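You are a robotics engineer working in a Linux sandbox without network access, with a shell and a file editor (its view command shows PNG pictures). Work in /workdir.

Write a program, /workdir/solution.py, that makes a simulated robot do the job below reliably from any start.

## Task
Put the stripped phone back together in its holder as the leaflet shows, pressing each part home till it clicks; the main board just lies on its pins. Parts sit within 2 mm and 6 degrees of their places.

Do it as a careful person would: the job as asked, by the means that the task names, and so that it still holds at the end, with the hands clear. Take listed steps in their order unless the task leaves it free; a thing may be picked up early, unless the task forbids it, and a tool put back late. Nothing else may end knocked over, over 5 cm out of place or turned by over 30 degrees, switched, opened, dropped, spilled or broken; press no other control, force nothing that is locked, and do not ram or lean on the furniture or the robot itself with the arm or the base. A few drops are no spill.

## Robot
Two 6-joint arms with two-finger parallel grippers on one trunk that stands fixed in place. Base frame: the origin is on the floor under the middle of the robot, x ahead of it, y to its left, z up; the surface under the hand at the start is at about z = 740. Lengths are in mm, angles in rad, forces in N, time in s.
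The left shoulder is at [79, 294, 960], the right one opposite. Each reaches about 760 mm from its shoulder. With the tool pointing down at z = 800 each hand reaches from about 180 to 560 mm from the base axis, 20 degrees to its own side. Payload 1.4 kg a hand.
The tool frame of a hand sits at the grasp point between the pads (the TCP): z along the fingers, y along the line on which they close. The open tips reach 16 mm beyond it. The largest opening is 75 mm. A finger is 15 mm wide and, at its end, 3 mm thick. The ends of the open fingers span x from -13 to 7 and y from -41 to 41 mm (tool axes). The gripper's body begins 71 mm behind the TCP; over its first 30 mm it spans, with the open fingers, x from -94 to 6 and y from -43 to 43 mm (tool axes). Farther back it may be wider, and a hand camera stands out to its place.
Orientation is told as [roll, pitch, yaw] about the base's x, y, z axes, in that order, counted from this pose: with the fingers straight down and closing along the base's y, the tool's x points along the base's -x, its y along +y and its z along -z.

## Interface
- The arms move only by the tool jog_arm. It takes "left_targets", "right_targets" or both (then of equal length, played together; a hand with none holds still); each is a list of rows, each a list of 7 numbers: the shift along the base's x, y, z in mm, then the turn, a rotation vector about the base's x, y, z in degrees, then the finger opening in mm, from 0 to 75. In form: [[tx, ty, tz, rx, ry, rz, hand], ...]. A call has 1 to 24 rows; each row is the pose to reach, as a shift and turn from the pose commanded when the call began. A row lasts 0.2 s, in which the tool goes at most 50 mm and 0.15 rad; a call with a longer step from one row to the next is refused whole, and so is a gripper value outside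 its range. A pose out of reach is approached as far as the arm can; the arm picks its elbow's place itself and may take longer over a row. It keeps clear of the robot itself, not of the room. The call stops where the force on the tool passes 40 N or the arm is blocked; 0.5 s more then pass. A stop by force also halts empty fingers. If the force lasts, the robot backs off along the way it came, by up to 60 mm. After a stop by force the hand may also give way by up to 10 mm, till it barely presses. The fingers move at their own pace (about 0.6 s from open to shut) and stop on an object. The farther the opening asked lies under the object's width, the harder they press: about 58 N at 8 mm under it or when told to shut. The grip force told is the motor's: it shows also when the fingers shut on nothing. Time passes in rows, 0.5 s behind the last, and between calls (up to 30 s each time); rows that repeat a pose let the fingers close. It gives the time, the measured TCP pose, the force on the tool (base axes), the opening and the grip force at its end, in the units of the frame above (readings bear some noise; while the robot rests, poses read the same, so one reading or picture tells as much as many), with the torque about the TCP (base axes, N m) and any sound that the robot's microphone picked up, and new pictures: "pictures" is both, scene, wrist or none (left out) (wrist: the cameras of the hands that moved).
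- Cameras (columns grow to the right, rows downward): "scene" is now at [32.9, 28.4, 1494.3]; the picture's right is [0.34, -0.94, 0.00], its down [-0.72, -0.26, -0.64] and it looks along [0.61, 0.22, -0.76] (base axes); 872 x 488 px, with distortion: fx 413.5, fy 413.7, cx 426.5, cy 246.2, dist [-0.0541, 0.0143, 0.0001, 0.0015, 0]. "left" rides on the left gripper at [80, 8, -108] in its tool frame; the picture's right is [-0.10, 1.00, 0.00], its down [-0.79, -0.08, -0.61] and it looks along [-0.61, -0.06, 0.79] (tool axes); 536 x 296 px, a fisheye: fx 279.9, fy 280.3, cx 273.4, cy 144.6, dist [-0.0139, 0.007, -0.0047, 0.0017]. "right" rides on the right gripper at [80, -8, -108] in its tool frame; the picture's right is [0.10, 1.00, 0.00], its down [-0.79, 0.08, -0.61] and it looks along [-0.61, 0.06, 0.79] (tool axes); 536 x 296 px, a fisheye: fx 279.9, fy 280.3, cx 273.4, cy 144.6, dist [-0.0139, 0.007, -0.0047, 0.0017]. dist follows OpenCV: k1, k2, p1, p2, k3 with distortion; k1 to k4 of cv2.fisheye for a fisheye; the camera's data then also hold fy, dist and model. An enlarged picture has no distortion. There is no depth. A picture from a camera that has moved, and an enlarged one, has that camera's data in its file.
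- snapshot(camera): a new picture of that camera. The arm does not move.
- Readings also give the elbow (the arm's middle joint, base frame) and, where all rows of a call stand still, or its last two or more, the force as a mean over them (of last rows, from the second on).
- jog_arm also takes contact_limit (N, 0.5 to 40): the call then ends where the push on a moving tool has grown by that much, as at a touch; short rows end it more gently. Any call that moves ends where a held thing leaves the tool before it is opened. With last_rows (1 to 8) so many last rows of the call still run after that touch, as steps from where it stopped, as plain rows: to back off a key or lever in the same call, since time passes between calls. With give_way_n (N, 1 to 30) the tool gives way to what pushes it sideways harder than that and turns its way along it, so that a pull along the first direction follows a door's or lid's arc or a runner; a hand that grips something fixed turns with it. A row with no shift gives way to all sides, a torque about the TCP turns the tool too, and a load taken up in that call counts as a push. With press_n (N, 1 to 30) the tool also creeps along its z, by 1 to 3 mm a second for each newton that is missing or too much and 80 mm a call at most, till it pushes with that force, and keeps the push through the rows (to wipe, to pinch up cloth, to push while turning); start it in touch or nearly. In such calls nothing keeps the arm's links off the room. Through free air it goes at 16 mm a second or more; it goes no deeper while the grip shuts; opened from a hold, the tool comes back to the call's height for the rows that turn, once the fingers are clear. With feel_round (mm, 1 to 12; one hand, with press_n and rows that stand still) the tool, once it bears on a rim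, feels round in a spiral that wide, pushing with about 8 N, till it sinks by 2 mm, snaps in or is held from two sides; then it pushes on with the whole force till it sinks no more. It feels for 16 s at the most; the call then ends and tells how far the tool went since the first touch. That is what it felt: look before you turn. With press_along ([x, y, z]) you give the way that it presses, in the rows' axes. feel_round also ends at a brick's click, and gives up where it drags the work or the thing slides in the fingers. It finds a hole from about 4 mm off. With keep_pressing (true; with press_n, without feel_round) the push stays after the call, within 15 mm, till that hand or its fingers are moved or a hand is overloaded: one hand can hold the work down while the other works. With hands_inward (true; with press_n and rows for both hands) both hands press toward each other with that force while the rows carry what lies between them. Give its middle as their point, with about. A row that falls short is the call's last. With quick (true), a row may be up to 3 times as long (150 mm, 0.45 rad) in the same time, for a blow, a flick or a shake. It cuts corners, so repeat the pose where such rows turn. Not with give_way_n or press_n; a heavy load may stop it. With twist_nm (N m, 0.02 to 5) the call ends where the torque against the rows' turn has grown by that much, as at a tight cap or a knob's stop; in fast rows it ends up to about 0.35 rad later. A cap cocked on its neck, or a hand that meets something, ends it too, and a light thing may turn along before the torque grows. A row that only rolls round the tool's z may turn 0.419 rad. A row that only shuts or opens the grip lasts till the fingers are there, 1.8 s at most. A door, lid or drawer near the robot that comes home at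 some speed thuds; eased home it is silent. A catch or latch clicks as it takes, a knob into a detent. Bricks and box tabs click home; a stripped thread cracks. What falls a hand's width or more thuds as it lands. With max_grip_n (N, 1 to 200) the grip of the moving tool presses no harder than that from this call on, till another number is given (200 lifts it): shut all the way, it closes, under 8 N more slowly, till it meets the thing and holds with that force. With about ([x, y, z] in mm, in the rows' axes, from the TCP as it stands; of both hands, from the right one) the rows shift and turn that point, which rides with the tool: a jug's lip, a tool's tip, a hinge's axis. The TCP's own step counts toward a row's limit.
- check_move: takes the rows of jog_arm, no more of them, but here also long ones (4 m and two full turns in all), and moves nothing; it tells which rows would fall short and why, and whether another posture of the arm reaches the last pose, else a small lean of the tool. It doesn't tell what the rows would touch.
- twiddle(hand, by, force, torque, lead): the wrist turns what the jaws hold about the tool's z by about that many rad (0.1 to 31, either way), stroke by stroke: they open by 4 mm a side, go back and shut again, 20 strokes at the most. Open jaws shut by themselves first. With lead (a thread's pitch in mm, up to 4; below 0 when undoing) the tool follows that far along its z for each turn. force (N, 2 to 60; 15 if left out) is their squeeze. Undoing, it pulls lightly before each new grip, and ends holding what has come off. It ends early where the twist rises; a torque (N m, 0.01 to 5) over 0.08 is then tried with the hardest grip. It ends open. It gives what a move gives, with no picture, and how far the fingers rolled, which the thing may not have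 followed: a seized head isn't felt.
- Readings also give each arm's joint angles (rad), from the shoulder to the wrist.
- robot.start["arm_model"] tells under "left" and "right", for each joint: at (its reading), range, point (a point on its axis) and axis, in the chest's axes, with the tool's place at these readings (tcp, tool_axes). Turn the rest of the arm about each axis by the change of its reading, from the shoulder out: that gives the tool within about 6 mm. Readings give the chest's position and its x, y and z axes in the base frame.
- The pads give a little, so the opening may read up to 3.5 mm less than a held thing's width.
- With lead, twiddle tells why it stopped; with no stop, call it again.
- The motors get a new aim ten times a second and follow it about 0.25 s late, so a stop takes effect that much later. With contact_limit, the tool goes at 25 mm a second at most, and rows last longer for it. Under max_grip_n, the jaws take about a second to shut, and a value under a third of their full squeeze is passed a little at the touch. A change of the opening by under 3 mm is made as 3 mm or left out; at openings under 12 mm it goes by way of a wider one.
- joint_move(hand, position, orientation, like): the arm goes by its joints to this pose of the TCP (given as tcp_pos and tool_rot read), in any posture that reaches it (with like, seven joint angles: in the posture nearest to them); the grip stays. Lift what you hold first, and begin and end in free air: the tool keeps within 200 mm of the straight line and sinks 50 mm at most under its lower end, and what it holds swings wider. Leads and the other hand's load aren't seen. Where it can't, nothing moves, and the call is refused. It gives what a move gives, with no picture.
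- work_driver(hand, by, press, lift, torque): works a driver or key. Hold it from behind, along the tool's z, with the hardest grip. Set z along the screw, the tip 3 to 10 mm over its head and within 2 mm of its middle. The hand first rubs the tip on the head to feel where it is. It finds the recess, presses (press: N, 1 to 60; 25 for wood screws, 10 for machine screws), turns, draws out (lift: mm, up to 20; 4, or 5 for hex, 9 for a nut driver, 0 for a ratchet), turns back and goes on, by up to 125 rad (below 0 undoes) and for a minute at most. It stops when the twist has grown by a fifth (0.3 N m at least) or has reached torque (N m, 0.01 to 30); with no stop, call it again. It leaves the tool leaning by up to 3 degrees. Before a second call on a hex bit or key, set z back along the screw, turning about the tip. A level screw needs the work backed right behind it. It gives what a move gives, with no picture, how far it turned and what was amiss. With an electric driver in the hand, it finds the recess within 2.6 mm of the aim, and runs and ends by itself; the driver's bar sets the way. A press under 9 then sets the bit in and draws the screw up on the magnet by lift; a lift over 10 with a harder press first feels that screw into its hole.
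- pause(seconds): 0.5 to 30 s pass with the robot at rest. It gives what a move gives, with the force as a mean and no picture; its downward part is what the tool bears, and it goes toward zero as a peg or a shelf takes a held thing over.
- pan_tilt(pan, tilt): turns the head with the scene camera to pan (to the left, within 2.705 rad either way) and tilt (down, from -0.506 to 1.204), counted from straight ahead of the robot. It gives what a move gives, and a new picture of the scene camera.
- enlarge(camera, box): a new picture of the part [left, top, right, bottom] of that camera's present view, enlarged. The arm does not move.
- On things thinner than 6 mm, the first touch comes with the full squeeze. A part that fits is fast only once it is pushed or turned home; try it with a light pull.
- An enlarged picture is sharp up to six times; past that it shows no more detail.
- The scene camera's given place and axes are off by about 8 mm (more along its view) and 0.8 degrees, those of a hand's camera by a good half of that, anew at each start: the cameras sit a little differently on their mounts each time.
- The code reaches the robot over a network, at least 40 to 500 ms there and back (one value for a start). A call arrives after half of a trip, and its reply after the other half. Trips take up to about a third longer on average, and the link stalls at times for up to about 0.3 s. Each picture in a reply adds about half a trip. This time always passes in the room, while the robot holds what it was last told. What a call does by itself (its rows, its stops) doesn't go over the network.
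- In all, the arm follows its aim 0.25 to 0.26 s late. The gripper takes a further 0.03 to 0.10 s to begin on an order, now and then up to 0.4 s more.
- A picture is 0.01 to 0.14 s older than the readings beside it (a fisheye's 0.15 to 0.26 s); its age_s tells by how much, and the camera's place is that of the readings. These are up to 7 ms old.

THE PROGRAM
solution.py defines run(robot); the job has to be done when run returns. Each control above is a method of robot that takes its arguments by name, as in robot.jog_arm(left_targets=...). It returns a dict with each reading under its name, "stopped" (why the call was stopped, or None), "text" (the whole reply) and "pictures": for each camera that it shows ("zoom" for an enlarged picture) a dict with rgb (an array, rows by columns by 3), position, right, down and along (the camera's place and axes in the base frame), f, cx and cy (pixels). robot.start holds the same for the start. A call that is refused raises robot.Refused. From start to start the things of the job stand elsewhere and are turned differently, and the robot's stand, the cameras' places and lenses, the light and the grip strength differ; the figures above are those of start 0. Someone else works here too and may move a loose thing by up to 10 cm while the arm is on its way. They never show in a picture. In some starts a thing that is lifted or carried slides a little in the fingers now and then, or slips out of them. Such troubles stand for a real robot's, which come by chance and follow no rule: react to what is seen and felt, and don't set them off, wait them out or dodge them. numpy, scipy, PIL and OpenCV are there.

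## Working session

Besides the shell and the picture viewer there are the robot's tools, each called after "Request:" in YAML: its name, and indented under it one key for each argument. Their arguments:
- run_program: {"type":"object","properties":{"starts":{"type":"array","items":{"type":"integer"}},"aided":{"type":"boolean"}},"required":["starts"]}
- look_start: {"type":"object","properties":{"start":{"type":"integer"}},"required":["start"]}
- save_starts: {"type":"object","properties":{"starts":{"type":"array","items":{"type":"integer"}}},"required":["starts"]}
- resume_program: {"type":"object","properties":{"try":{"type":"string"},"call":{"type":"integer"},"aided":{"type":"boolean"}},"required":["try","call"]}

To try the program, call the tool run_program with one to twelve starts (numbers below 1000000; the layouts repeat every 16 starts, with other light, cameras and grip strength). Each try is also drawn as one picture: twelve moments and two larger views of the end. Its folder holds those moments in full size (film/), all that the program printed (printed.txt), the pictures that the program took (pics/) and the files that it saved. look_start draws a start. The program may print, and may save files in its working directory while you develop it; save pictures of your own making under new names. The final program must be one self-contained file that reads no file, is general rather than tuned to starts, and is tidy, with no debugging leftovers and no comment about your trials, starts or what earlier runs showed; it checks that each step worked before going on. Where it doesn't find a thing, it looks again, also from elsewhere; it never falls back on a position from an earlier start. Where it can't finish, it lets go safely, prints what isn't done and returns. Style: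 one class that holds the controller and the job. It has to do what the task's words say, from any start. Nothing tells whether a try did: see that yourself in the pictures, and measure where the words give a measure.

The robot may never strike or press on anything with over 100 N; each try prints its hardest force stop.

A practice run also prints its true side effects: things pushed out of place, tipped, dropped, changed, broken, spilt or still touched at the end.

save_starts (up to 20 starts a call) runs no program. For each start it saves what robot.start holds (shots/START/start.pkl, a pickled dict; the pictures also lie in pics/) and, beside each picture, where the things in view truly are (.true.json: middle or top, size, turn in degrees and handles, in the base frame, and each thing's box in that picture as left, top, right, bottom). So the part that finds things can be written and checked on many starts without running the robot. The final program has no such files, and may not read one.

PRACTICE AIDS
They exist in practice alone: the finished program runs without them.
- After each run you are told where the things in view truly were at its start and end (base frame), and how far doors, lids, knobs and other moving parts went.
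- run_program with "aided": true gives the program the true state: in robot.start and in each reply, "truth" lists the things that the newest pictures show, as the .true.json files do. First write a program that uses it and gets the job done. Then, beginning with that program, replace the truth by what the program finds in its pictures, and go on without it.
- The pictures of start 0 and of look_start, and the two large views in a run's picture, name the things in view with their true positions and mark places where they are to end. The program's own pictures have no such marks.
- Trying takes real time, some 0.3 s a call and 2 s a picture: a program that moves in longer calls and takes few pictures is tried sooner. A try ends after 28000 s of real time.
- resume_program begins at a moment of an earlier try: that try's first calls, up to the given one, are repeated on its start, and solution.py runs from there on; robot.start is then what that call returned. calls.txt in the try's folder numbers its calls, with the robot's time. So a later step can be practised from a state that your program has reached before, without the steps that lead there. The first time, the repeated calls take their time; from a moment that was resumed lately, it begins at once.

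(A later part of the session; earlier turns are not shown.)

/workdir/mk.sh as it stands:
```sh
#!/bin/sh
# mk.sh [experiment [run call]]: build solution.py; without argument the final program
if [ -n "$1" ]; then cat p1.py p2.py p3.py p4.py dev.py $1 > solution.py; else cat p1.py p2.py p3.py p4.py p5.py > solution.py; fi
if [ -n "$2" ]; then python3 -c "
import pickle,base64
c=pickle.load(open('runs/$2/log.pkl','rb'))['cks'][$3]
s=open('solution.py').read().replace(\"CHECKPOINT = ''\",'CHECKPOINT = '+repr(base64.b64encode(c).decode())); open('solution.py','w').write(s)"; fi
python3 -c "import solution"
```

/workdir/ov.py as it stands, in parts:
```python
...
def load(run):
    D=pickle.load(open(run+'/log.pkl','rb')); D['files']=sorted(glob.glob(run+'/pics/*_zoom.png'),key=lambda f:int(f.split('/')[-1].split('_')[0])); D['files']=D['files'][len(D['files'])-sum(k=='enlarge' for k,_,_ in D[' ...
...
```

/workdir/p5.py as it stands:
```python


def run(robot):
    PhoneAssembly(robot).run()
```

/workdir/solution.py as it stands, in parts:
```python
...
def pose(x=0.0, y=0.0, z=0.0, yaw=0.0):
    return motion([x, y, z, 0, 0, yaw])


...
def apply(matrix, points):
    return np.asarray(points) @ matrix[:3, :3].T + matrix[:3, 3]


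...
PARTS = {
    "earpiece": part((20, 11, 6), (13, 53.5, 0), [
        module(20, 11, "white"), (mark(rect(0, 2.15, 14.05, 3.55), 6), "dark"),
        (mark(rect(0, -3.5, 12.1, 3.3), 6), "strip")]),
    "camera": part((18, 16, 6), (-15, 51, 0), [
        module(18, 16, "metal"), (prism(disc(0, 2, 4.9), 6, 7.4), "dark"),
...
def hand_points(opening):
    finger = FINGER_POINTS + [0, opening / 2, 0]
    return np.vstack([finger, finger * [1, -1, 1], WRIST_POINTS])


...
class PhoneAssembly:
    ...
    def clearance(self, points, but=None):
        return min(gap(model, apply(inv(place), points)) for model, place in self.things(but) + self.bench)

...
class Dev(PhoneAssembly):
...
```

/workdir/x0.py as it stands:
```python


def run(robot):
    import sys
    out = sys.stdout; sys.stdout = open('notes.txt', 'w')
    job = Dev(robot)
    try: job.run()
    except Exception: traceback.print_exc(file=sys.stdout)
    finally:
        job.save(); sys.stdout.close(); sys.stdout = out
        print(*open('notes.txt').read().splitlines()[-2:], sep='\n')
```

```bash
cd /workdir && ./mk.sh x0.py && cat > t10.py <<'EOF'
import pickle,numpy as np,solution as S
from solution import *
for run,c in (('033_start71',330),('033_start76',359),('033_start68',None)):
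    D=pickle.load(open(f'runs/{run}/log.pkl','rb'))
    ks=sorted(D['cks']); 
    if c is None: c=[k for k in ks if pickle.loads(D['cks'][k])['plan'] and len(pickle.loads(D['cks'][k])['done'])==6][-1]
    j=Dev.__new__(Dev); j.__dict__.update(pickle.loads(D['cks'][c]))
    name='shield'; p=j.plan
    for z in (1,1.5,2,2.5):
        tool=PARTS[name].seat@pose(z=z)@p.tool
        print(run,c,p.arm.name,round(np.degrees(p.turn)),round(np.degrees(p.lean)),z,[round(float(j.clearance(apply(tool,hand_points(29.3+s)),name)),1) for s in range(0,16)])
EOF
python3 t10.py; python3 - <<'EOF'
import pickle,glob,re,numpy as np
# opening spare and hand jump at each release
for r in sorted(glob.glob('/workdir/runs/033_*')):
    D=pickle.load(open(r+'/log.pkl','rb')); L=D['log']; out=[]
    for i in range(1,len(L)-1):
        k,kw,rr=L[i]
        if k!='jog_arm': continue
        h='left' if 'left_targets' in kw else 'right'
        prev=[x for x in L[:i] if x[0]=='jog_arm'][-1][2]
        if prev[h+'_gripper_force']>12 and rr[h+'_gripper_force']<3 and kw[h+'_targets'][-1][6]>5:
            d=np.array(rr[h+'_tcp_pos'])-prev[h+'_tcp_pos']
            out.append(f"{h[0]}{prev[h+'_opening']:.0f}+{kw[h+'_targets'][-1][6]-prev[h+'_opening']:.0f}({d[0]:.1f},{d[1]:.1f},{d[2]:.1f})")
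    print(r[-7:],*out)
EOF
```

```text
033_start71 330 left 0 34 1 [1.2, 1.3, 1.3, 1.1, 0.9, 1.0, 1.2, 1.3, 1.3, 1.2, 1.0, 0.9, 1.1, 1.3, 1.3, 1.3]
033_start71 330 left 0 34 1.5 [1.3, 1.7, 1.5, 1.3, 1.3, 1.3, 1.4, 1.7, 1.7, 1.4, 1.3, 1.3, 1.3, 1.5, 1.8, 1.8]
033_start71 330 left 0 34 2 [1.6, 2.0, 1.8, 1.8, 1.8, 1.8, 1.8, 1.9, 1.9, 1.8, 1.8, 1.8, 1.8, 1.8, 2.1, 2.3]
033_start71 330 left 0 34 2.5 [1.9, 2.3, 2.3, 2.1, 2.0, 2.1, 2.3, 2.3, 2.3, 2.3, 2.1, 2.0, 2.2, 2.3, 2.3, 2.8]
033_start76 359 left 0 34 1 [1.2, 1.3, 1.3, 1.1, 0.9, 1.0, 1.2, 1.3, 1.3, 1.2, 1.0, 0.9, 1.1, 1.3, 1.3, 1.3]
033_start76 359 left 0 34 1.5 [1.3, 1.7, 1.5, 1.3, 1.3, 1.3, 1.4, 1.7, 1.7, 1.4, 1.3, 1.3, 1.3, 1.5, 1.8, 1.8]
033_start76 359 left 0 34 2 [1.6, 2.0, 1.8, 1.8, 1.8, 1.8, 1.8, 1.9, 1.9, 1.8, 1.8, 1.8, 1.8, 1.8, 2.1, 2.3]
033_start76 359 left 0 34 2.5 [1.9, 2.3, 2.3, 2.1, 2.0, 2.1, 2.3, 2.3, 2.3, 2.3, 2.1, 2.0, 2.2, 2.3, 2.3, 2.8]
033_start68 294 right 0 34 1 [1.2, 1.3, 1.3, 1.1, 0.9, 1.0, 1.2, 1.3, 1.3, 1.2, 1.0, 0.9, 1.1, 1.3, 1.3, 1.3]
033_start68 294 right 0 34 1.5 [1.3, 1.7, 1.5, 1.3, 1.3, 1.3, 1.4, 1.7, 1.7, 1.4, 1.3, 1.3, 1.3, 1.5, 1.8, 1.8]
033_start68 294 right 0 34 2 [1.6, 2.0, 1.8, 1.8, 1.8, 1.8, 1.8, 1.9, 1.9, 1.8, 1.8, 1.8, 1.8, 1.8, 2.1, 2.3]
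033_start68 294 right 0 34 2.5 [1.9, 2.3, 2.3, 2.1, 2.0, 2.1, 2.3, 2.3, 2.3, 2.3, 2.1, 2.0, 2.2, 2.3, 2.3, 2.8]Traceback (most recent call last):
  File "<stdin>", line 9, in <module>
IndexError: list index out of range
```

```bash
cd /workdir && cat > rel.py <<'EOF'
import pickle,glob,re,sys,numpy as np
# opening spare and hand jump at each release
for b in sys.argv[1:]:
  for r in sorted(glob.glob(f'/workdir/runs/{b}_*')):
    D=pickle.load(open(r+'/log.pkl','rb')); L=[x for x in D['log'] if x[0]=='jog_arm']; out=[]
    for i in range(1,len(L)-1):
        k,kw,rr=L[i]
        h='left' if 'left_targets' in kw else 'right'
        prev=L[i-1][2]
        if prev[h+'_gripper_force']>12 and rr[h+'_gripper_force']<3 and kw[h+'_targets'][-1][6]>5:
            d=np.array(rr[h+'_tcp_pos'])-prev[h+'_tcp_pos']
            out.append(f"{h[0]}{prev[h+'_opening']:.0f}+{kw[h+'_targets'][-1][6]-prev[h+'_opening']:.0f}({d[0]:.1f},{d[1]:.1f},{d[2]:.1f})")
    print(r[-7:],*out)
EOF
python3 rel.py 033 027
```

```text
start68 r19+14(-0.1,0.3,0.4) l17+8(0.2,0.3,0.1) r15+14(0.2,-0.1,0.2) l11+14(0.1,0.1,0.1) r16+4(-0.1,0.5,0.4) l47+14(0.1,-0.2,0.2) r29+7(0.1,-3.2,0.1) r43+14(0.0,-3.3,0.5) l57+14(-1.7,0.7,-1.4)
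start69 r19+14(0.0,0.1,0.2) l17+9(0.0,0.0,0.1) r15+14(0.1,0.1,0.2) l11+14(0.2,0.1,0.1) r16+14(0.4,-0.1,0.2) l47+14(0.3,0.0,0.1) l29+4(0.2,-0.3,0.3) l29+14(0.2,0.3,0.0) r43+14(0.1,-3.9,0.5) l57+14(-0.2,-0.5,0.3)
start70 r19+14(0.2,-0.1,0.2) l17+8(-0.6,0.8,-1.8) r15+14(0.1,0.2,0.2) l10+14(0.1,-0.1,0.0) r16+14(0.2,0.0,0.2) l47+14(-0.9,0.8,-1.3) l0+36(260.9,-376.2,-161.4) l18+4(0.2,-0.1,0.2) r29+14(-0.1,0.3,0.1) r29+14(0.1,0.1,0.1) r29+4(0.1,-0.3,0.3) r29+4(0.1,-0.4,0.3) r29+14(0.2,0.0,0.1) r29+14(-0.1,0.4,0.1)
start71 r19+14(-0.2,0.3,0.0) l17+9(0.2,-0.4,0.5) r15+14(0.2,0.1,-2.2) l11+14(0.1,-0.1,0.1) r16+14(0.1,-0.3,0.0) l47+14(-1.1,0.9,-1.9) l29+4(0.7,-1.8,1.0) r17+4(-0.1,0.2,-0.1) r43+14(-1.4,-0.6,-1.2) l57+14(-3.7,2.7,-5.2)
start76 r19+14(0.3,0.2,0.2) l17+8(0.3,0.3,-0.2) r15+14(-0.2,0.0,0.0) l10+14(-0.4,0.0,-0.3) r16+14(-0.5,-0.1,-1.9) l47+14(0.5,0.3,0.3) l29+4(1.2,-1.3,0.4) r42+6(-0.1,0.1,0.0) r18+4(0.2,0.4,0.4) r43+14(0.2,-1.5,0.5) l57+14(0.1,0.0,0.2)
start77 r19+14(0.3,-0.7,0.6) l17+9(0.2,0.3,0.0) r15+14(1.4,0.9,-1.1) l10+14(-0.9,0.6,-0.7) r16+14(0.2,0.2,0.1) l47+14(0.1,-0.2,0.1) r29+4(-0.1,-1.7,-0.3) r43+14(1.4,3.8,1.7) l57+14(-0.1,0.3,0.1) l57+14(0.1,0.2,0.2)
start78 r19+14(0.1,-0.1,0.1) l17+14(0.1,0.1,0.1) r17+10(0.2,-0.2,0.3) r15+14(0.1,0.1,0.2) r11+4(-0.8,-0.7,0.4) r16+14(0.0,0.1,0.0) r47+4(0.3,-1.0,0.5) r29+14(-0.1,-1.0,0.6) r0+70(278.1,167.2,-168.2) r51+14(0.1,0.1,0.1) r43+14(0.1,0.1,0.2) r57+14(0.0,0.0,0.0)
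start79 r19+14(0.4,-0.6,1.1) l17+10(0.1,-0.3,0.3) r16+14(1.1,0.1,-1.2) l11+14(0.1,-0.3,0.3) r16+14(0.1,-0.4,0.3) l21+4(0.1,-0.1,0.3) r47+14(-0.3,0.7,0.2) l29+4(0.4,-2.1,0.3) r17+14(0.1,-0.1,0.1) r43+14(0.1,-0.2,0.1) l0+75(258.0,-223.6,-180.9) l57+14(-2.7,1.7,-3.6)
start52 r19+14(1.1,4.5,0.9) l17+8(0.1,0.1,0.1) r15+14(-0.1,0.2,-0.7) l11+14(0.0,0.0,0.2) r16+4(0.4,-0.1,0.2) l47+14(0.1,-0.4,0.3) r29+4(1.0,-2.3,0.3) r43+14(0.4,-4.6,0.4) l57+14(0.1,0.0,0.1)
start53 r19+14(0.3,-1.0,0.6) l17+8(0.3,0.1,0.2) r15+14(0.5,0.1,0.3) l11+14(0.2,0.1,0.1) r16+14(0.0,0.2,0.2) l47+14(0.1,0.2,0.0) l29+4(0.2,-0.4,0.4) l29+14(-0.2,-2.1,0.1) r43+14(-0.1,-3.5,0.5) l57+14(0.0,0.0,0.0)
start54 r19+14(0.4,-0.1,0.5) l17+9(0.3,-0.1,0.1) r15+14(0.1,0.0,0.0) l11+14(0.0,0.4,0.1) r16+14(-0.2,-0.3,-0.1) l47+14(-3.2,1.5,-6.2) l29+14(0.2,0.1,0.2) r43+14(0.0,1.1,1.1) l57+14(0.1,0.1,0.2)
start55 r19+14(0.0,0.1,0.0) l17+8(0.2,0.3,0.0) r15+14(-0.1,0.3,0.2) l10+14(0.1,-0.1,0.1) r16+14(-0.2,0.3,0.1) l47+14(-0.1,-0.5,0.3) l29+4(0.3,-2.0,0.5) r17+14(-0.3,-0.1,-0.2) r43+14(0.4,1.6,0.5) l57+14(0.1,0.0,0.0)
start56 r19+14(-0.1,0.0,0.1) l17+9(0.3,0.3,0.2) r14+14(-0.2,0.0,0.1) l10+14(-0.2,-0.3,0.2) r16+14(0.2,-0.4,0.1) l47+14(-0.3,0.7,-0.6) l29+4(0.2,-0.7,0.3) r43+14(0.4,-3.8,0.5) l58+14(0.3,0.2,0.2) l58+14(-0.5,-1.1,0.1)
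start57 r19+14(0.1,-0.1,0.2) l17+8(-0.3,-0.7,0.2) r15+14(0.1,-0.1,0.2) l11+14(0.0,-0.1,0.0) r16+14(0.2,0.0,0.1) l47+14(0.0,-0.4,0.3) r29+4(0.1,-1.1,0.5) r29+14(0.0,0.0,0.3) r43+14(-0.3,-4.5,0.5) l57+14(-0.1,0.0,0.0)
start58 r19+14(0.4,0.2,0.2) l17+8(-0.2,-0.3,0.2) r15+14(0.2,0.1,0.1) l11+14(0.2,0.2,0.1) r16+14(0.0,0.3,0.1) l47+14(-0.8,5.2,0.6) l47+13(-0.1,0.1,-0.5) r47+14(0.2,-0.2,0.3) r29+4(0.1,0.4,0.2) r29+14(0.0,0.1,0.2) r43+14(0.2,-2.3,0.6) l57+14(0.1,0.1,0.0)
start59 r19+14(0.5,-1.2,0.4) l17+8(0.4,0.4,0.2) r14+14(0.1,0.1,0.0) l11+14(0.2,0.1,0.2) r16+14(0.0,0.3,0.1) l47+4(0.3,1.1,1.0) r47+14(0.1,-0.2,0.2) l29+14(-0.2,-0.4,0.3) r43+14(0.6,-4.2,0.5) l57+14(0.0,0.2,0.0)
start60 r19+14(0.0,0.3,0.3) l17+9(0.4,0.2,0.3) r15+14(0.1,-0.2,0.0) l11+14(0.2,0.0,0.2) r16+14(0.2,0.0,0.2) l47+14(0.1,-0.2,0.3) l29+14(-0.2,-4.4,0.9) r43+14(-0.1,-1.9,0.9) l58+14(-0.2,-0.3,0.0)
start61 r19+14(0.3,0.7,0.3) l17+9(0.0,-0.1,0.3) r15+14(0.2,-0.1,0.2) l11+14(0.4,0.2,0.4) r16+14(0.6,0.2,-0.8) l47+14(-0.1,-0.4,0.2) r29+4(0.7,1.4,1.0) r43+14(-0.1,-4.3,0.5) l0+75(283.9,-238.1,-177.2) l57+14(-0.3,0.1,0.0) l57+14(-0.1,-0.2,0.1)
start62 r19+14(0.8,1.3,0.8) l17+14(-0.5,-0.8,0.0) r17+9(0.1,0.0,0.0) r15+14(0.1,0.0,0.1) r11+4(1.2,0.7,0.3) r16+14(0.3,0.3,0.1) r47+14(0.1,0.0,0.1) r29+4(0.5,1.7,1.1) r43+14(0.2,-0.1,1.0) r57+14(-0.2,0.3,0.0)
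start63 r19+14(-0.1,-1.0,0.3) l17+9(0.1,-0.3,0.3) r15+14(0.2,0.1,0.1) l11+14(-2.7,0.8,0.6) r16+14(0.0,0.2,0.1) l47+14(0.2,1.1,0.1) l29+4(0.4,-0.1,0.3) l0+36(3.1,-3.2,1.6) l29+4(1.2,-1.2,0.9) r43+14(1.7,4.1,0.8) l57+14(0.1,0.2,0.0)
```

```bash
cd /workdir && ls && wc -l p?.py && cat mk.sh && cat p1.py
```

```text
an4.py
an4b.py
an5.py
an6.py
ba.py
ba2.py
ba2_poses.pkl
ba_poses.pkl
bo.py
bv.py
cal1.py
cal2.py
cl.py
cl2.py
cs.py
db.pkl
db.py
db2.py
dev.py
devlib.py
dr.py
dt.py
dv.py
e1.py
e2.py
e3.py
e4.py
e5.py
ed.py
ev.sh
fg.py
fg2.py
fm.py
fm0.pkl
fm1.pkl
fm2.pkl
fm2.py
fm3.pkl
fm3.py
fm4.py
fm5.pkl
fm5.py
fv.py
geo.py
gs.py
he.py
hs.py
id1.pkl
id1.py
id2.py
id3.py
jl.py
jm.py
kin.py
last.py
lg.py
mk.sh
mount.pkl
mv.py
obs.pkl
obs5.pkl
off.py
ov.py
p1.py
p1_old.py
p1_v5.py
p1_v7.py
p1_v8.py
p1_v9.py
p2.py
p2_v5.py
p2_v6.py
p2_v7.py
p2_v8.py
p2_v9.py
p3.py
p4.py
p4_old.py
p4_v2.py
p4_v3.py
p4_v4.py
p4_v5.py
p4_v7.py
p4_v8.py
p4_v9.py
p5.py
pa.py
pg.py
pics
plot.py
pm0.py
pr.py
pu.py
reach.py
rel.py
rf.py
runs
rx.py
ry.py
shots
sl.py
solution.py
sp.py
st.py
start0
t1.py
t10.py
t2.py
t3.py
t4.py
t5.py
t6.py
t7.py
t8.py
t9.py
td.py
tpl0.txt
tpl1.txt
tpl2.txt
tpl3.txt
tpl4.txt
tpl5.txt
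tr.py
ts.py
tx.py
view.py
vt.py
vt1.py
vt2.py
vt3.py
vt4.py
x0.py
x1.py
x2.py
x3.py
x4.py
x5.py
x6.py
x7.py
  305 p1.py
  253 p2.py
   54 p3.py
  883 p4.py
    4 p5.py
   21 pa.py
  100 pg.py
   17 pr.py
    7 pu.py
 1644 total
#!/bin/sh
# mk.sh [experiment [run call]]: build solution.py; without argument the final program
if [ -n "$1" ]; then cat p1.py p2.py p3.py p4.py dev.py $1 > solution.py; else cat p1.py p2.py p3.py p4.py p5.py > solution.py; fi
if [ -n "$2" ]; then python3 -c "
import pickle,base64
c=pickle.load(open('runs/$2/log.pkl','rb'))['cks'][$3]
s=open('solution.py').read().replace(\"CHECKPOINT = ''\",'CHECKPOINT = '+repr(base64.b64encode(c).decode())); open('solution.py','w').write(s)"; fi
python3 -c "import solution"
"""Put the stripped phone back together in its holder.

All poses are 4 x 4 matrices in the phone's own axes: the origin in the middle of its floor, X across
it, Y toward its camera end, Z up. Lengths are in mm, angles in rad, forces in N.
"""
import itertools
from contextlib import suppress
from types import SimpleNamespace as Record

import cv2
import numpy as np
from numpy.linalg import LinAlgError, inv, norm, solve
from scipy.spatial import ConvexHull
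from scipy.spatial.transform import Rotation


# ---------------------------------------------------------------------------------------- geometry

def pose(x=0.0, y=0.0, z=0.0, yaw=0.0):
    return motion([x, y, z, 0, 0, yaw])


def motion(twist):
    """The pose that a shift and a rotation vector describe."""
    matrix = np.eye(4)
    matrix[:3, :3] = cv2.Rodrigues(np.array(twist[3:], float))[0]
    matrix[:3, 3] = twist[:3]
    return matrix


def twist_of(matrix):
    return np.r_[matrix[:3, 3], Rotation.from_matrix(matrix[:3, :3]).as_rotvec()]


def axes_at(axes, place):
    matrix = np.eye(4)
    matrix[:3, :3] = np.transpose(axes)
    matrix[:3, 3] = place
    return matrix


def apply(matrix, points):
    return np.asarray(points) @ matrix[:3, :3].T + matrix[:3, 3]


def yaw_of(matrix):
    return np.arctan2(matrix[1, 0], matrix[0, 0])


def tilt_of(matrix):
    return np.arccos(np.clip(matrix[2, 2], -1, 1))


def levelled(matrix, z):
    return pose(*matrix[:2, 3], z, yaw_of(matrix))


def apart(first, second):
    """The level distance between two poses."""
    return norm(first[:2, 3] - second[:2, 3])


def differ(first, second, spread):
    """Whether two poses lie farther apart than that covariance explains."""
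    twist = twist_of(inv(first) @ second)
    return twist @ solve(spread, twist) > 18


def slopes(function, size, step=1e-3):
    """The value of a function at zero, and its Jacobian there."""
    value = function(np.zeros(size))
    return value, np.array([(function(d) - value) / step for d in step * np.eye(size)]).T


def variances(*deviations):
    return np.diag(np.square(deviations))


def carried(spread, matrix):
    """The covariance of a twist about the axes of a pose, told in the axes in which that pose is given."""
    slope = slopes(lambda twist: twist_of(matrix @ motion(twist) @ inv(matrix)), 6, 1e-6)[1]
    return slope @ spread @ slope.T


def ramp(start, end, steps):
    return [start + (end - start) * k / steps for k in range(1, steps + 1)]


def rect(x, y, width, length):
    return np.array([[-1, -1], [1, -1], [1, 1], [-1, 1]]) * [width / 2, length / 2] + [x, y]


def disc(x, y, radius, sides=20):
    angles = np.arange(sides) * 2 * np.pi / sides
    return np.c_[np.cos(angles), np.sin(angles)] * radius * (1 + 3.3 / sides ** 2) + [x, y]


def stack(*layers):
    """The corners of a convex solid from outlines, each followed by its height."""
    return np.vstack([np.c_[outline, np.full(len(outline), z)] for outline, z in zip(layers[::2], layers[1::2])])


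def prism(outline, low, high):
    return stack(outline, low, outline, high)


def mark(outline, z):
    """Something printed or stuck on a face at that height."""
    return prism(outline, z - 0.1, z + 0.01)


def rounded(x, y, width, length, radius):
    turns = np.pi + (np.arange(4)[:, None] * 2 + np.arange(3)).ravel() * np.pi / 4
    core = np.repeat(rect(x, y, width - 2 * radius, length - 2 * radius), 3, axis=0)
    return core + radius * np.c_[np.cos(turns), np.sin(turns)]


def pebble(x, y, width, length, low, high, edge, corner):
    """A box whose upper edges and upright corners are rounded with these radii."""
    return np.vstack([stack(rounded(x, y, width - 2 * inset, length - 2 * inset, corner - inset), z)
                      for inset, z in ((0, low), (0, high - edge), (0.3 * edge, high - 0.3 * edge), (edge, high))])


def walls(x, y, width, length, section):
    """Four walls round an opening; their section is given as (distance outward, height)."""
    rings = np.array([stack(rect(x, y, width + 2 * out, length + 2 * out), z) for out, z in section])
    return [(rings[:, [k, (k + 1) % 4]].reshape(-1, 3), "dark") for k in range(4)]


def build(*solids, shade=0.4):
    """A model, for tracing rays and edges, from convex solids given as (corners, material).
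    shade: how much darker its sides look than its top."""
    planes, edges, owners, feet = [], [], [], []
    for index, (corners, _) in enumerate(solids):
        faces = ConvexHull(corners).equations
        faces = faces[np.unique(faces.round(5) + 0.0, axis=0, return_index=True)[1]]
        on_face = (np.abs(corners @ faces[:, :3].T + faces[:, 3]) < 1e-5).astype(int)
        ends = corners[np.argwhere(np.triu(on_face @ on_face.T >= 2, 1))]
        low, high = corners[:, 2].min(), corners[:, 2].max()
        if high - low < 0.2:
            ends = ends[ends[:, :, 2].min(1) == high]
        planes.append(faces)
        edges.append(ends)
        owners += [index] * len(ends)
        feet.append((ends[:, :, 2].max(1) == low) & (high - low > 1))
    return Record(planes=np.vstack(planes).astype(np.float32), edges=np.vstack(edges), owners=np.array(owners),
                  feet=np.concatenate(feet), firsts=np.cumsum([0] + [len(p) for p in planes[:-1]]),
                  materials=np.array([list(COLOURS).index(material) for _, material in solids]), shade=shade,
                  solids=solids)


def joined(scene):
    """One model from (model, pose) pairs."""
    return build(*[(apply(place, corners), material) for model, place in scene for corners, material in model.solids],
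                 shade=0)


def trace(model, origins, rays):
    """How far along each ray the model is met, which of its solids, and how level the face is there."""
    toward = rays.astype(np.float32) @ model.planes[:, :3].T
    toward[np.abs(toward) < 1e-9] = 1e-9
    reach = -(origins.astype(np.float32) @ model.planes[:, :3].T + model.planes[:, 3]) / toward
    enter = np.maximum.reduceat(np.where(toward < 0, reach, -1e9), model.firsts, axis=1)
    leave = np.minimum.reduceat(np.where(toward > 0, reach, 1e9), model.firsts, axis=1)
    enter[(enter > leave) | (enter < 0)] = 1e6
    depth = enter.min(1)
    level = model.planes[np.abs(reach - depth[:, None]).argmin(1), 2] if model.shade else np.ones(len(rays))
    return depth, enter.argmin(1), level


def gap(model, points):
    """About how far the nearest of the points is outside the model."""
    beyond = points @ model.planes[:, :3].T + model.planes[:, 3]
    return np.maximum.reduceat(beyond, model.firsts, axis=1).min()


def tones(rgb):
    """Brightness and two hues on a logarithmic scale, so that their steps hardly depend on the light."""
    mix = np.array([[1 / 3, 1 / 3, 1 / 3], [2, 0, -2], [-2, 4, -2]], np.float32)
    return np.log(np.maximum(rgb, 0) + 15, dtype=np.float32) @ mix.T


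def pixels(image, points):
    points = points.astype(np.float32)
    return cv2.remap(image, points[..., 0], points[..., 1], cv2.INTER_CUBIC, borderMode=cv2.BORDER_REPLICATE)


# ------------------------------------------------------------------------------ the phone, the hand

COLOURS = dict(mat=(150, 137, 112), table=(141, 139, 129), metal=(170, 170, 168), steel=(170, 170, 168),
               dark=(66, 65, 65), grey=(85, 85, 88), white=(212, 206, 194), strip=(190, 122, 52), pink=(200, 140, 152),
               blue=(70, 100, 160), green=(65, 112, 82), gold=(160, 124, 46), yellow=(212, 180, 90),
               orange=(194, 104, 57), hand=(70, 69, 68))
MATERIALS = np.array(list(COLOURS))
TONES = tones(np.array(list(COLOURS.values())))
SHINY = np.isin(MATERIALS, ["metal", "steel"])

MAT = -30.5
STAND = MAT + 8
WALL = [(0, 0), (0, 2.1), (0.5, 2.75), (1.15, 2.75), (1.15, 0)]


def part(size, seat, solids, grip=3.5, back=0.0, mouth=2.5, turns=1, clicks=True):
    """size: of the body; seat: its foot's place in the phone; grip: how far the fingertips reach below its top;
    back: how far behind its middle they take it; mouth: how far over the seat it finds its guides;
    turns: how many ways round it fits (0: any)."""
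    return Record(size=np.array(size, float), seat=pose(*seat), model=build(*solids), grip=grip, back=back,
                  mouth=mouth, turns=turns, clicks=clicks)


def module(width, length, material):
    return pebble(0, 0, width, length, 0.1, 6, 0.42, 0.75), material


# In the order of the leaflet.
PARTS = {
    "earpiece": part((20, 11, 6), (13, 53.5, 0), [
        module(20, 11, "white"), (mark(rect(0, 2.15, 14.05, 3.55), 6), "dark"),
        (mark(rect(0, -3.5, 12.1, 3.3), 6), "strip")]),
    "camera": part((18, 16, 6), (-15, 51, 0), [
        module(18, 16, "metal"), (prism(disc(0, 2, 4.9), 6, 7.4), "dark"),
        (mark(disc(0, 2, 2.25), 7.4), "blue"), (mark(rect(0, -6.1, 12.1, 3.35), 6), "strip")]),
    "charging port": part((16, 15, 6), (0, -52, 0), [
        module(16, 15, "blue"), (mark(rect(0, -3.3, 7.9, 7.5), 6.2), "metal"),
        (mark(rect(0, 5.4, 12.15, 3.3), 6), "strip")]),
    "motor": part((12, 12, 6), (-17.5, -52, 0), [
        (stack(disc(0, 0, 5.2), 0, disc(0, 0, 6), 0.62, disc(0, 0, 6), 5.63, disc(0, 0, 5.68), 6), "gold"),
        (mark(disc(0, 0, 4.23), 6.17), "dark")], turns=0),
    "loudspeaker": part((14, 17, 6), (17.5, -51, 0), [
        module(14, 17, "dark"), (mark(rect(0, -1.75, 10.1, 9.6), 6.1), "metal"),
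        (mark(rect(0, -1.75, 7.6, 7.05), 6.12), "grey"), (mark(rect(0, 6.4, 10.2, 3.3), 6), "strip")]),
    "main board": part((48, 22, 1.6), (0, 28, 2.4), [
        (prism(rect(0, 0, 48, 21.9), -0.3, 1.6), "green"),
        (stack(rect(0, 0, 27, 15), 1.6, rect(0, 0, 27, 15), 2.7, rect(0, 0, 25.2, 12.6), 3.9), "dark"),
        (mark(rect(-20.1, -4, 6, 10.3), 1.6), "white")], grip=2.9, mouth=4.2, clicks=False),
    "shield": part((30, 18, 4), (0, 28, 4), [(prism(rounded(0, 0, 29.9, 18, 0.85), 0.25, 3.85), "metal")],
                   grip=3.6, back=-1.5, mouth=2, turns=2),
    "battery": part((44, 52, 7), (0, -13, 0), [
        (pebble(0, 0, 44, 52, 0, 7, 0.4, 0.8), "dark"), (mark(rect(0, 19.05, 42.3, 3.25), 7), "yellow"),
        (mark(rect(0, 23.5, 20.25, 3.3), 7), "strip"), (mark(rect(-6.3, -19.05, 21.1, 6.25), 7), "white")],
        grip=4.2),
    "back cover": part((58, 128, 10), (0, 0, 0), [
        (pebble(0, 0, 58, 128, 0.6, 10, 1.1, 2.75), "orange"), (prism(rect(0, -64, 8.65, 0.03), 3.1, 5.9), "dark"),
        *[(mark(disc(x, y, 0.6, 6), 10), "grey") for x in (14, 17, 20) for y in (-55, -52, -49)],
        (mark(disc(-15, 53, 7), 10), "dark"), (mark(disc(-2, 53, 1.95, 12), 10), "white")],
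        grip=6.5, back=14),
}

HOLDER = Record(size=np.array([100.0, 164, 0]), turns=1, model=build(
    (pebble(0, 0, 100, 164, MAT, -17.4, 0.4, 5.2), "dark"),
    (pebble(0, 0, 58, 128, -6, -0.05, 0.7, 2.7), "dark"),
    (prism(rect(0, 0, 51.6, 120.4), -4, 0), "metal"),
    *[(mark(rect(*gap), 0), "dark") for gap in ((17.5, -40.75, 16.6, 1.5), (-9.75, -52, 1.5, 16))],
    *[(prism(rect(0, y, 31.3, 11.8), -17.4, -2), "metal") for y in (-70, 70)],
    *[(mark(disc(x, y, 0.9, 6), -0.7), "dark") for x in (-9, 9) for y in (-70, 70)],
    *walls(0, 0, 51.6, 124.3, [(0, 0), (0, 2.5), (0.7, 2.5), (2.05, 0)]),
    *[wall for name in ("camera", "earpiece", "charging port", "loudspeaker", "motor", "battery")
      for wall in walls(*PARTS[name].seat[:2, 3], *PARTS[name].size[:2] + 0.55, WALL)],
    *[(mark(rect(x, y, width, 3.25), 0), "strip") for x, y, width in [
        (-15, 45.5, 14.15), (13, 50.35, 16.25), (0, 10.6, 20.1), (0, -46.95, 12.15), (17.5, -44.95, 10.1)]],
    (prism(rect(0, 28, 12, 12), 0, 2.25), "pink"),
    *[(prism(rect(x, 28.7, 7, 18.6), 0, 2.4), "steel") for x in (-20.5, 20.5)],
    *[(stack(disc(x, y, 1.3, 8), 2.4, disc(x, y, 1.3, 8), 5.35, disc(x, y, 0.4, 8), 7.4), "steel")
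      for x, y in ((-20, 34), (20, 25))], shade=0))

BENCH = build((prism(rect(0, 0, 520, 240), MAT - 6, MAT), "mat"),
              (prism(rect(0, 0, 2000, 2000), MAT - 50, MAT - 6), "table"), shade=0)

# The finger on the tool's +y side, from its pad's plane: its solids, and the stretches of its outline that the
# hand's camera sees, each with a number of points.
FINGER = build(
    (np.array([[6.5, 0, 16.2], [-5.2, 0, 16.2], [6.5, 3.2, 16.2], [-5.2, 3.2, 16.2],
               [6.5, 0, -12], [-31, 0, -12], [6.5, 8, -12], [-31, 8, -12]]), "hand"),
    (np.array([[6.5, 0, -12], [-31, 0, -12], [6.5, 8, -12], [-31, 8, -12],
               [6.5, 0, -71], [-86, 0, -71], [6.5, 38, -71], [-86, 38, -71]]), "hand"))
FINGER_OUTLINE = [((5.74, 6.8, -6), (5.79, 3.08, 14.99), 14), ((6.31, 2.28, 15.23), (6.46, 1.31, 15.32), 3),
                  ((6.38, 0.1, 16.05), (-3, 0.06, 16.2), 10), ((-6, 0.04, 15.15), (-22, 0.18, -2.45), 12),
                  ((-22, 0.36, -2.23), (-40, 1.51, -22.49), 8)]
PALM = build((prism(rect(-44, 0, 100, 86), -110, -71), "hand"))
PAD = np.array([(x, 0, z) for x in np.arange(6.4, -24, -0.5) for z in np.arange(16.1, 0, -0.5)
                if x > min(-8.2, -4.7 - 0.91 * (16.1 - z))])
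FINGER_POINTS = np.vstack([np.linspace(a, b, 12) for a, b in FINGER.edges] + [[[-8.2, 0, 16.2], [-8.2, 3.2, 16.2]]])
WRIST_POINTS = np.array([*itertools.product((-94, 6), (-43, 43), (-71, -101)),
                         *itertools.product((60, 100), (-28, 0, 28), (-92, -135))])
MIRROR = np.diag([1.0, -1, 1, 1])
DOWN = axes_at([[0, -1, 0], [-1, 0, 0], [0, 0, -1]], [0, 0, 0])


def hand_scene(tool, opening):
    finger = pose(y=opening / 2)
    return [(FINGER, tool @ finger), (FINGER, tool @ MIRROR @ finger), (PALM, tool)]


def hand_points(opening):
    finger = FINGER_POINTS + [0, opening / 2, 0]
    return np.vstack([finger, finger * [1, -1, 1], WRIST_POINTS])


def fingers_at(place, turn, lean, depth):
    """The tool's pose with its pads that deep below a place, turned about the vertical and leaning forward."""
    tool = pose(yaw=turn) @ motion([0, 0, 0, lean, 0, 0]) @ DOWN
    pad = apply(tool, PAD)
    lowest = pad[:, 2].min()
    tool[:3, 3] = -np.r_[pad[pad[:, 2] <= lowest + depth, :2].mean(0), lowest + depth]
    return pose(*place) @ tool
```

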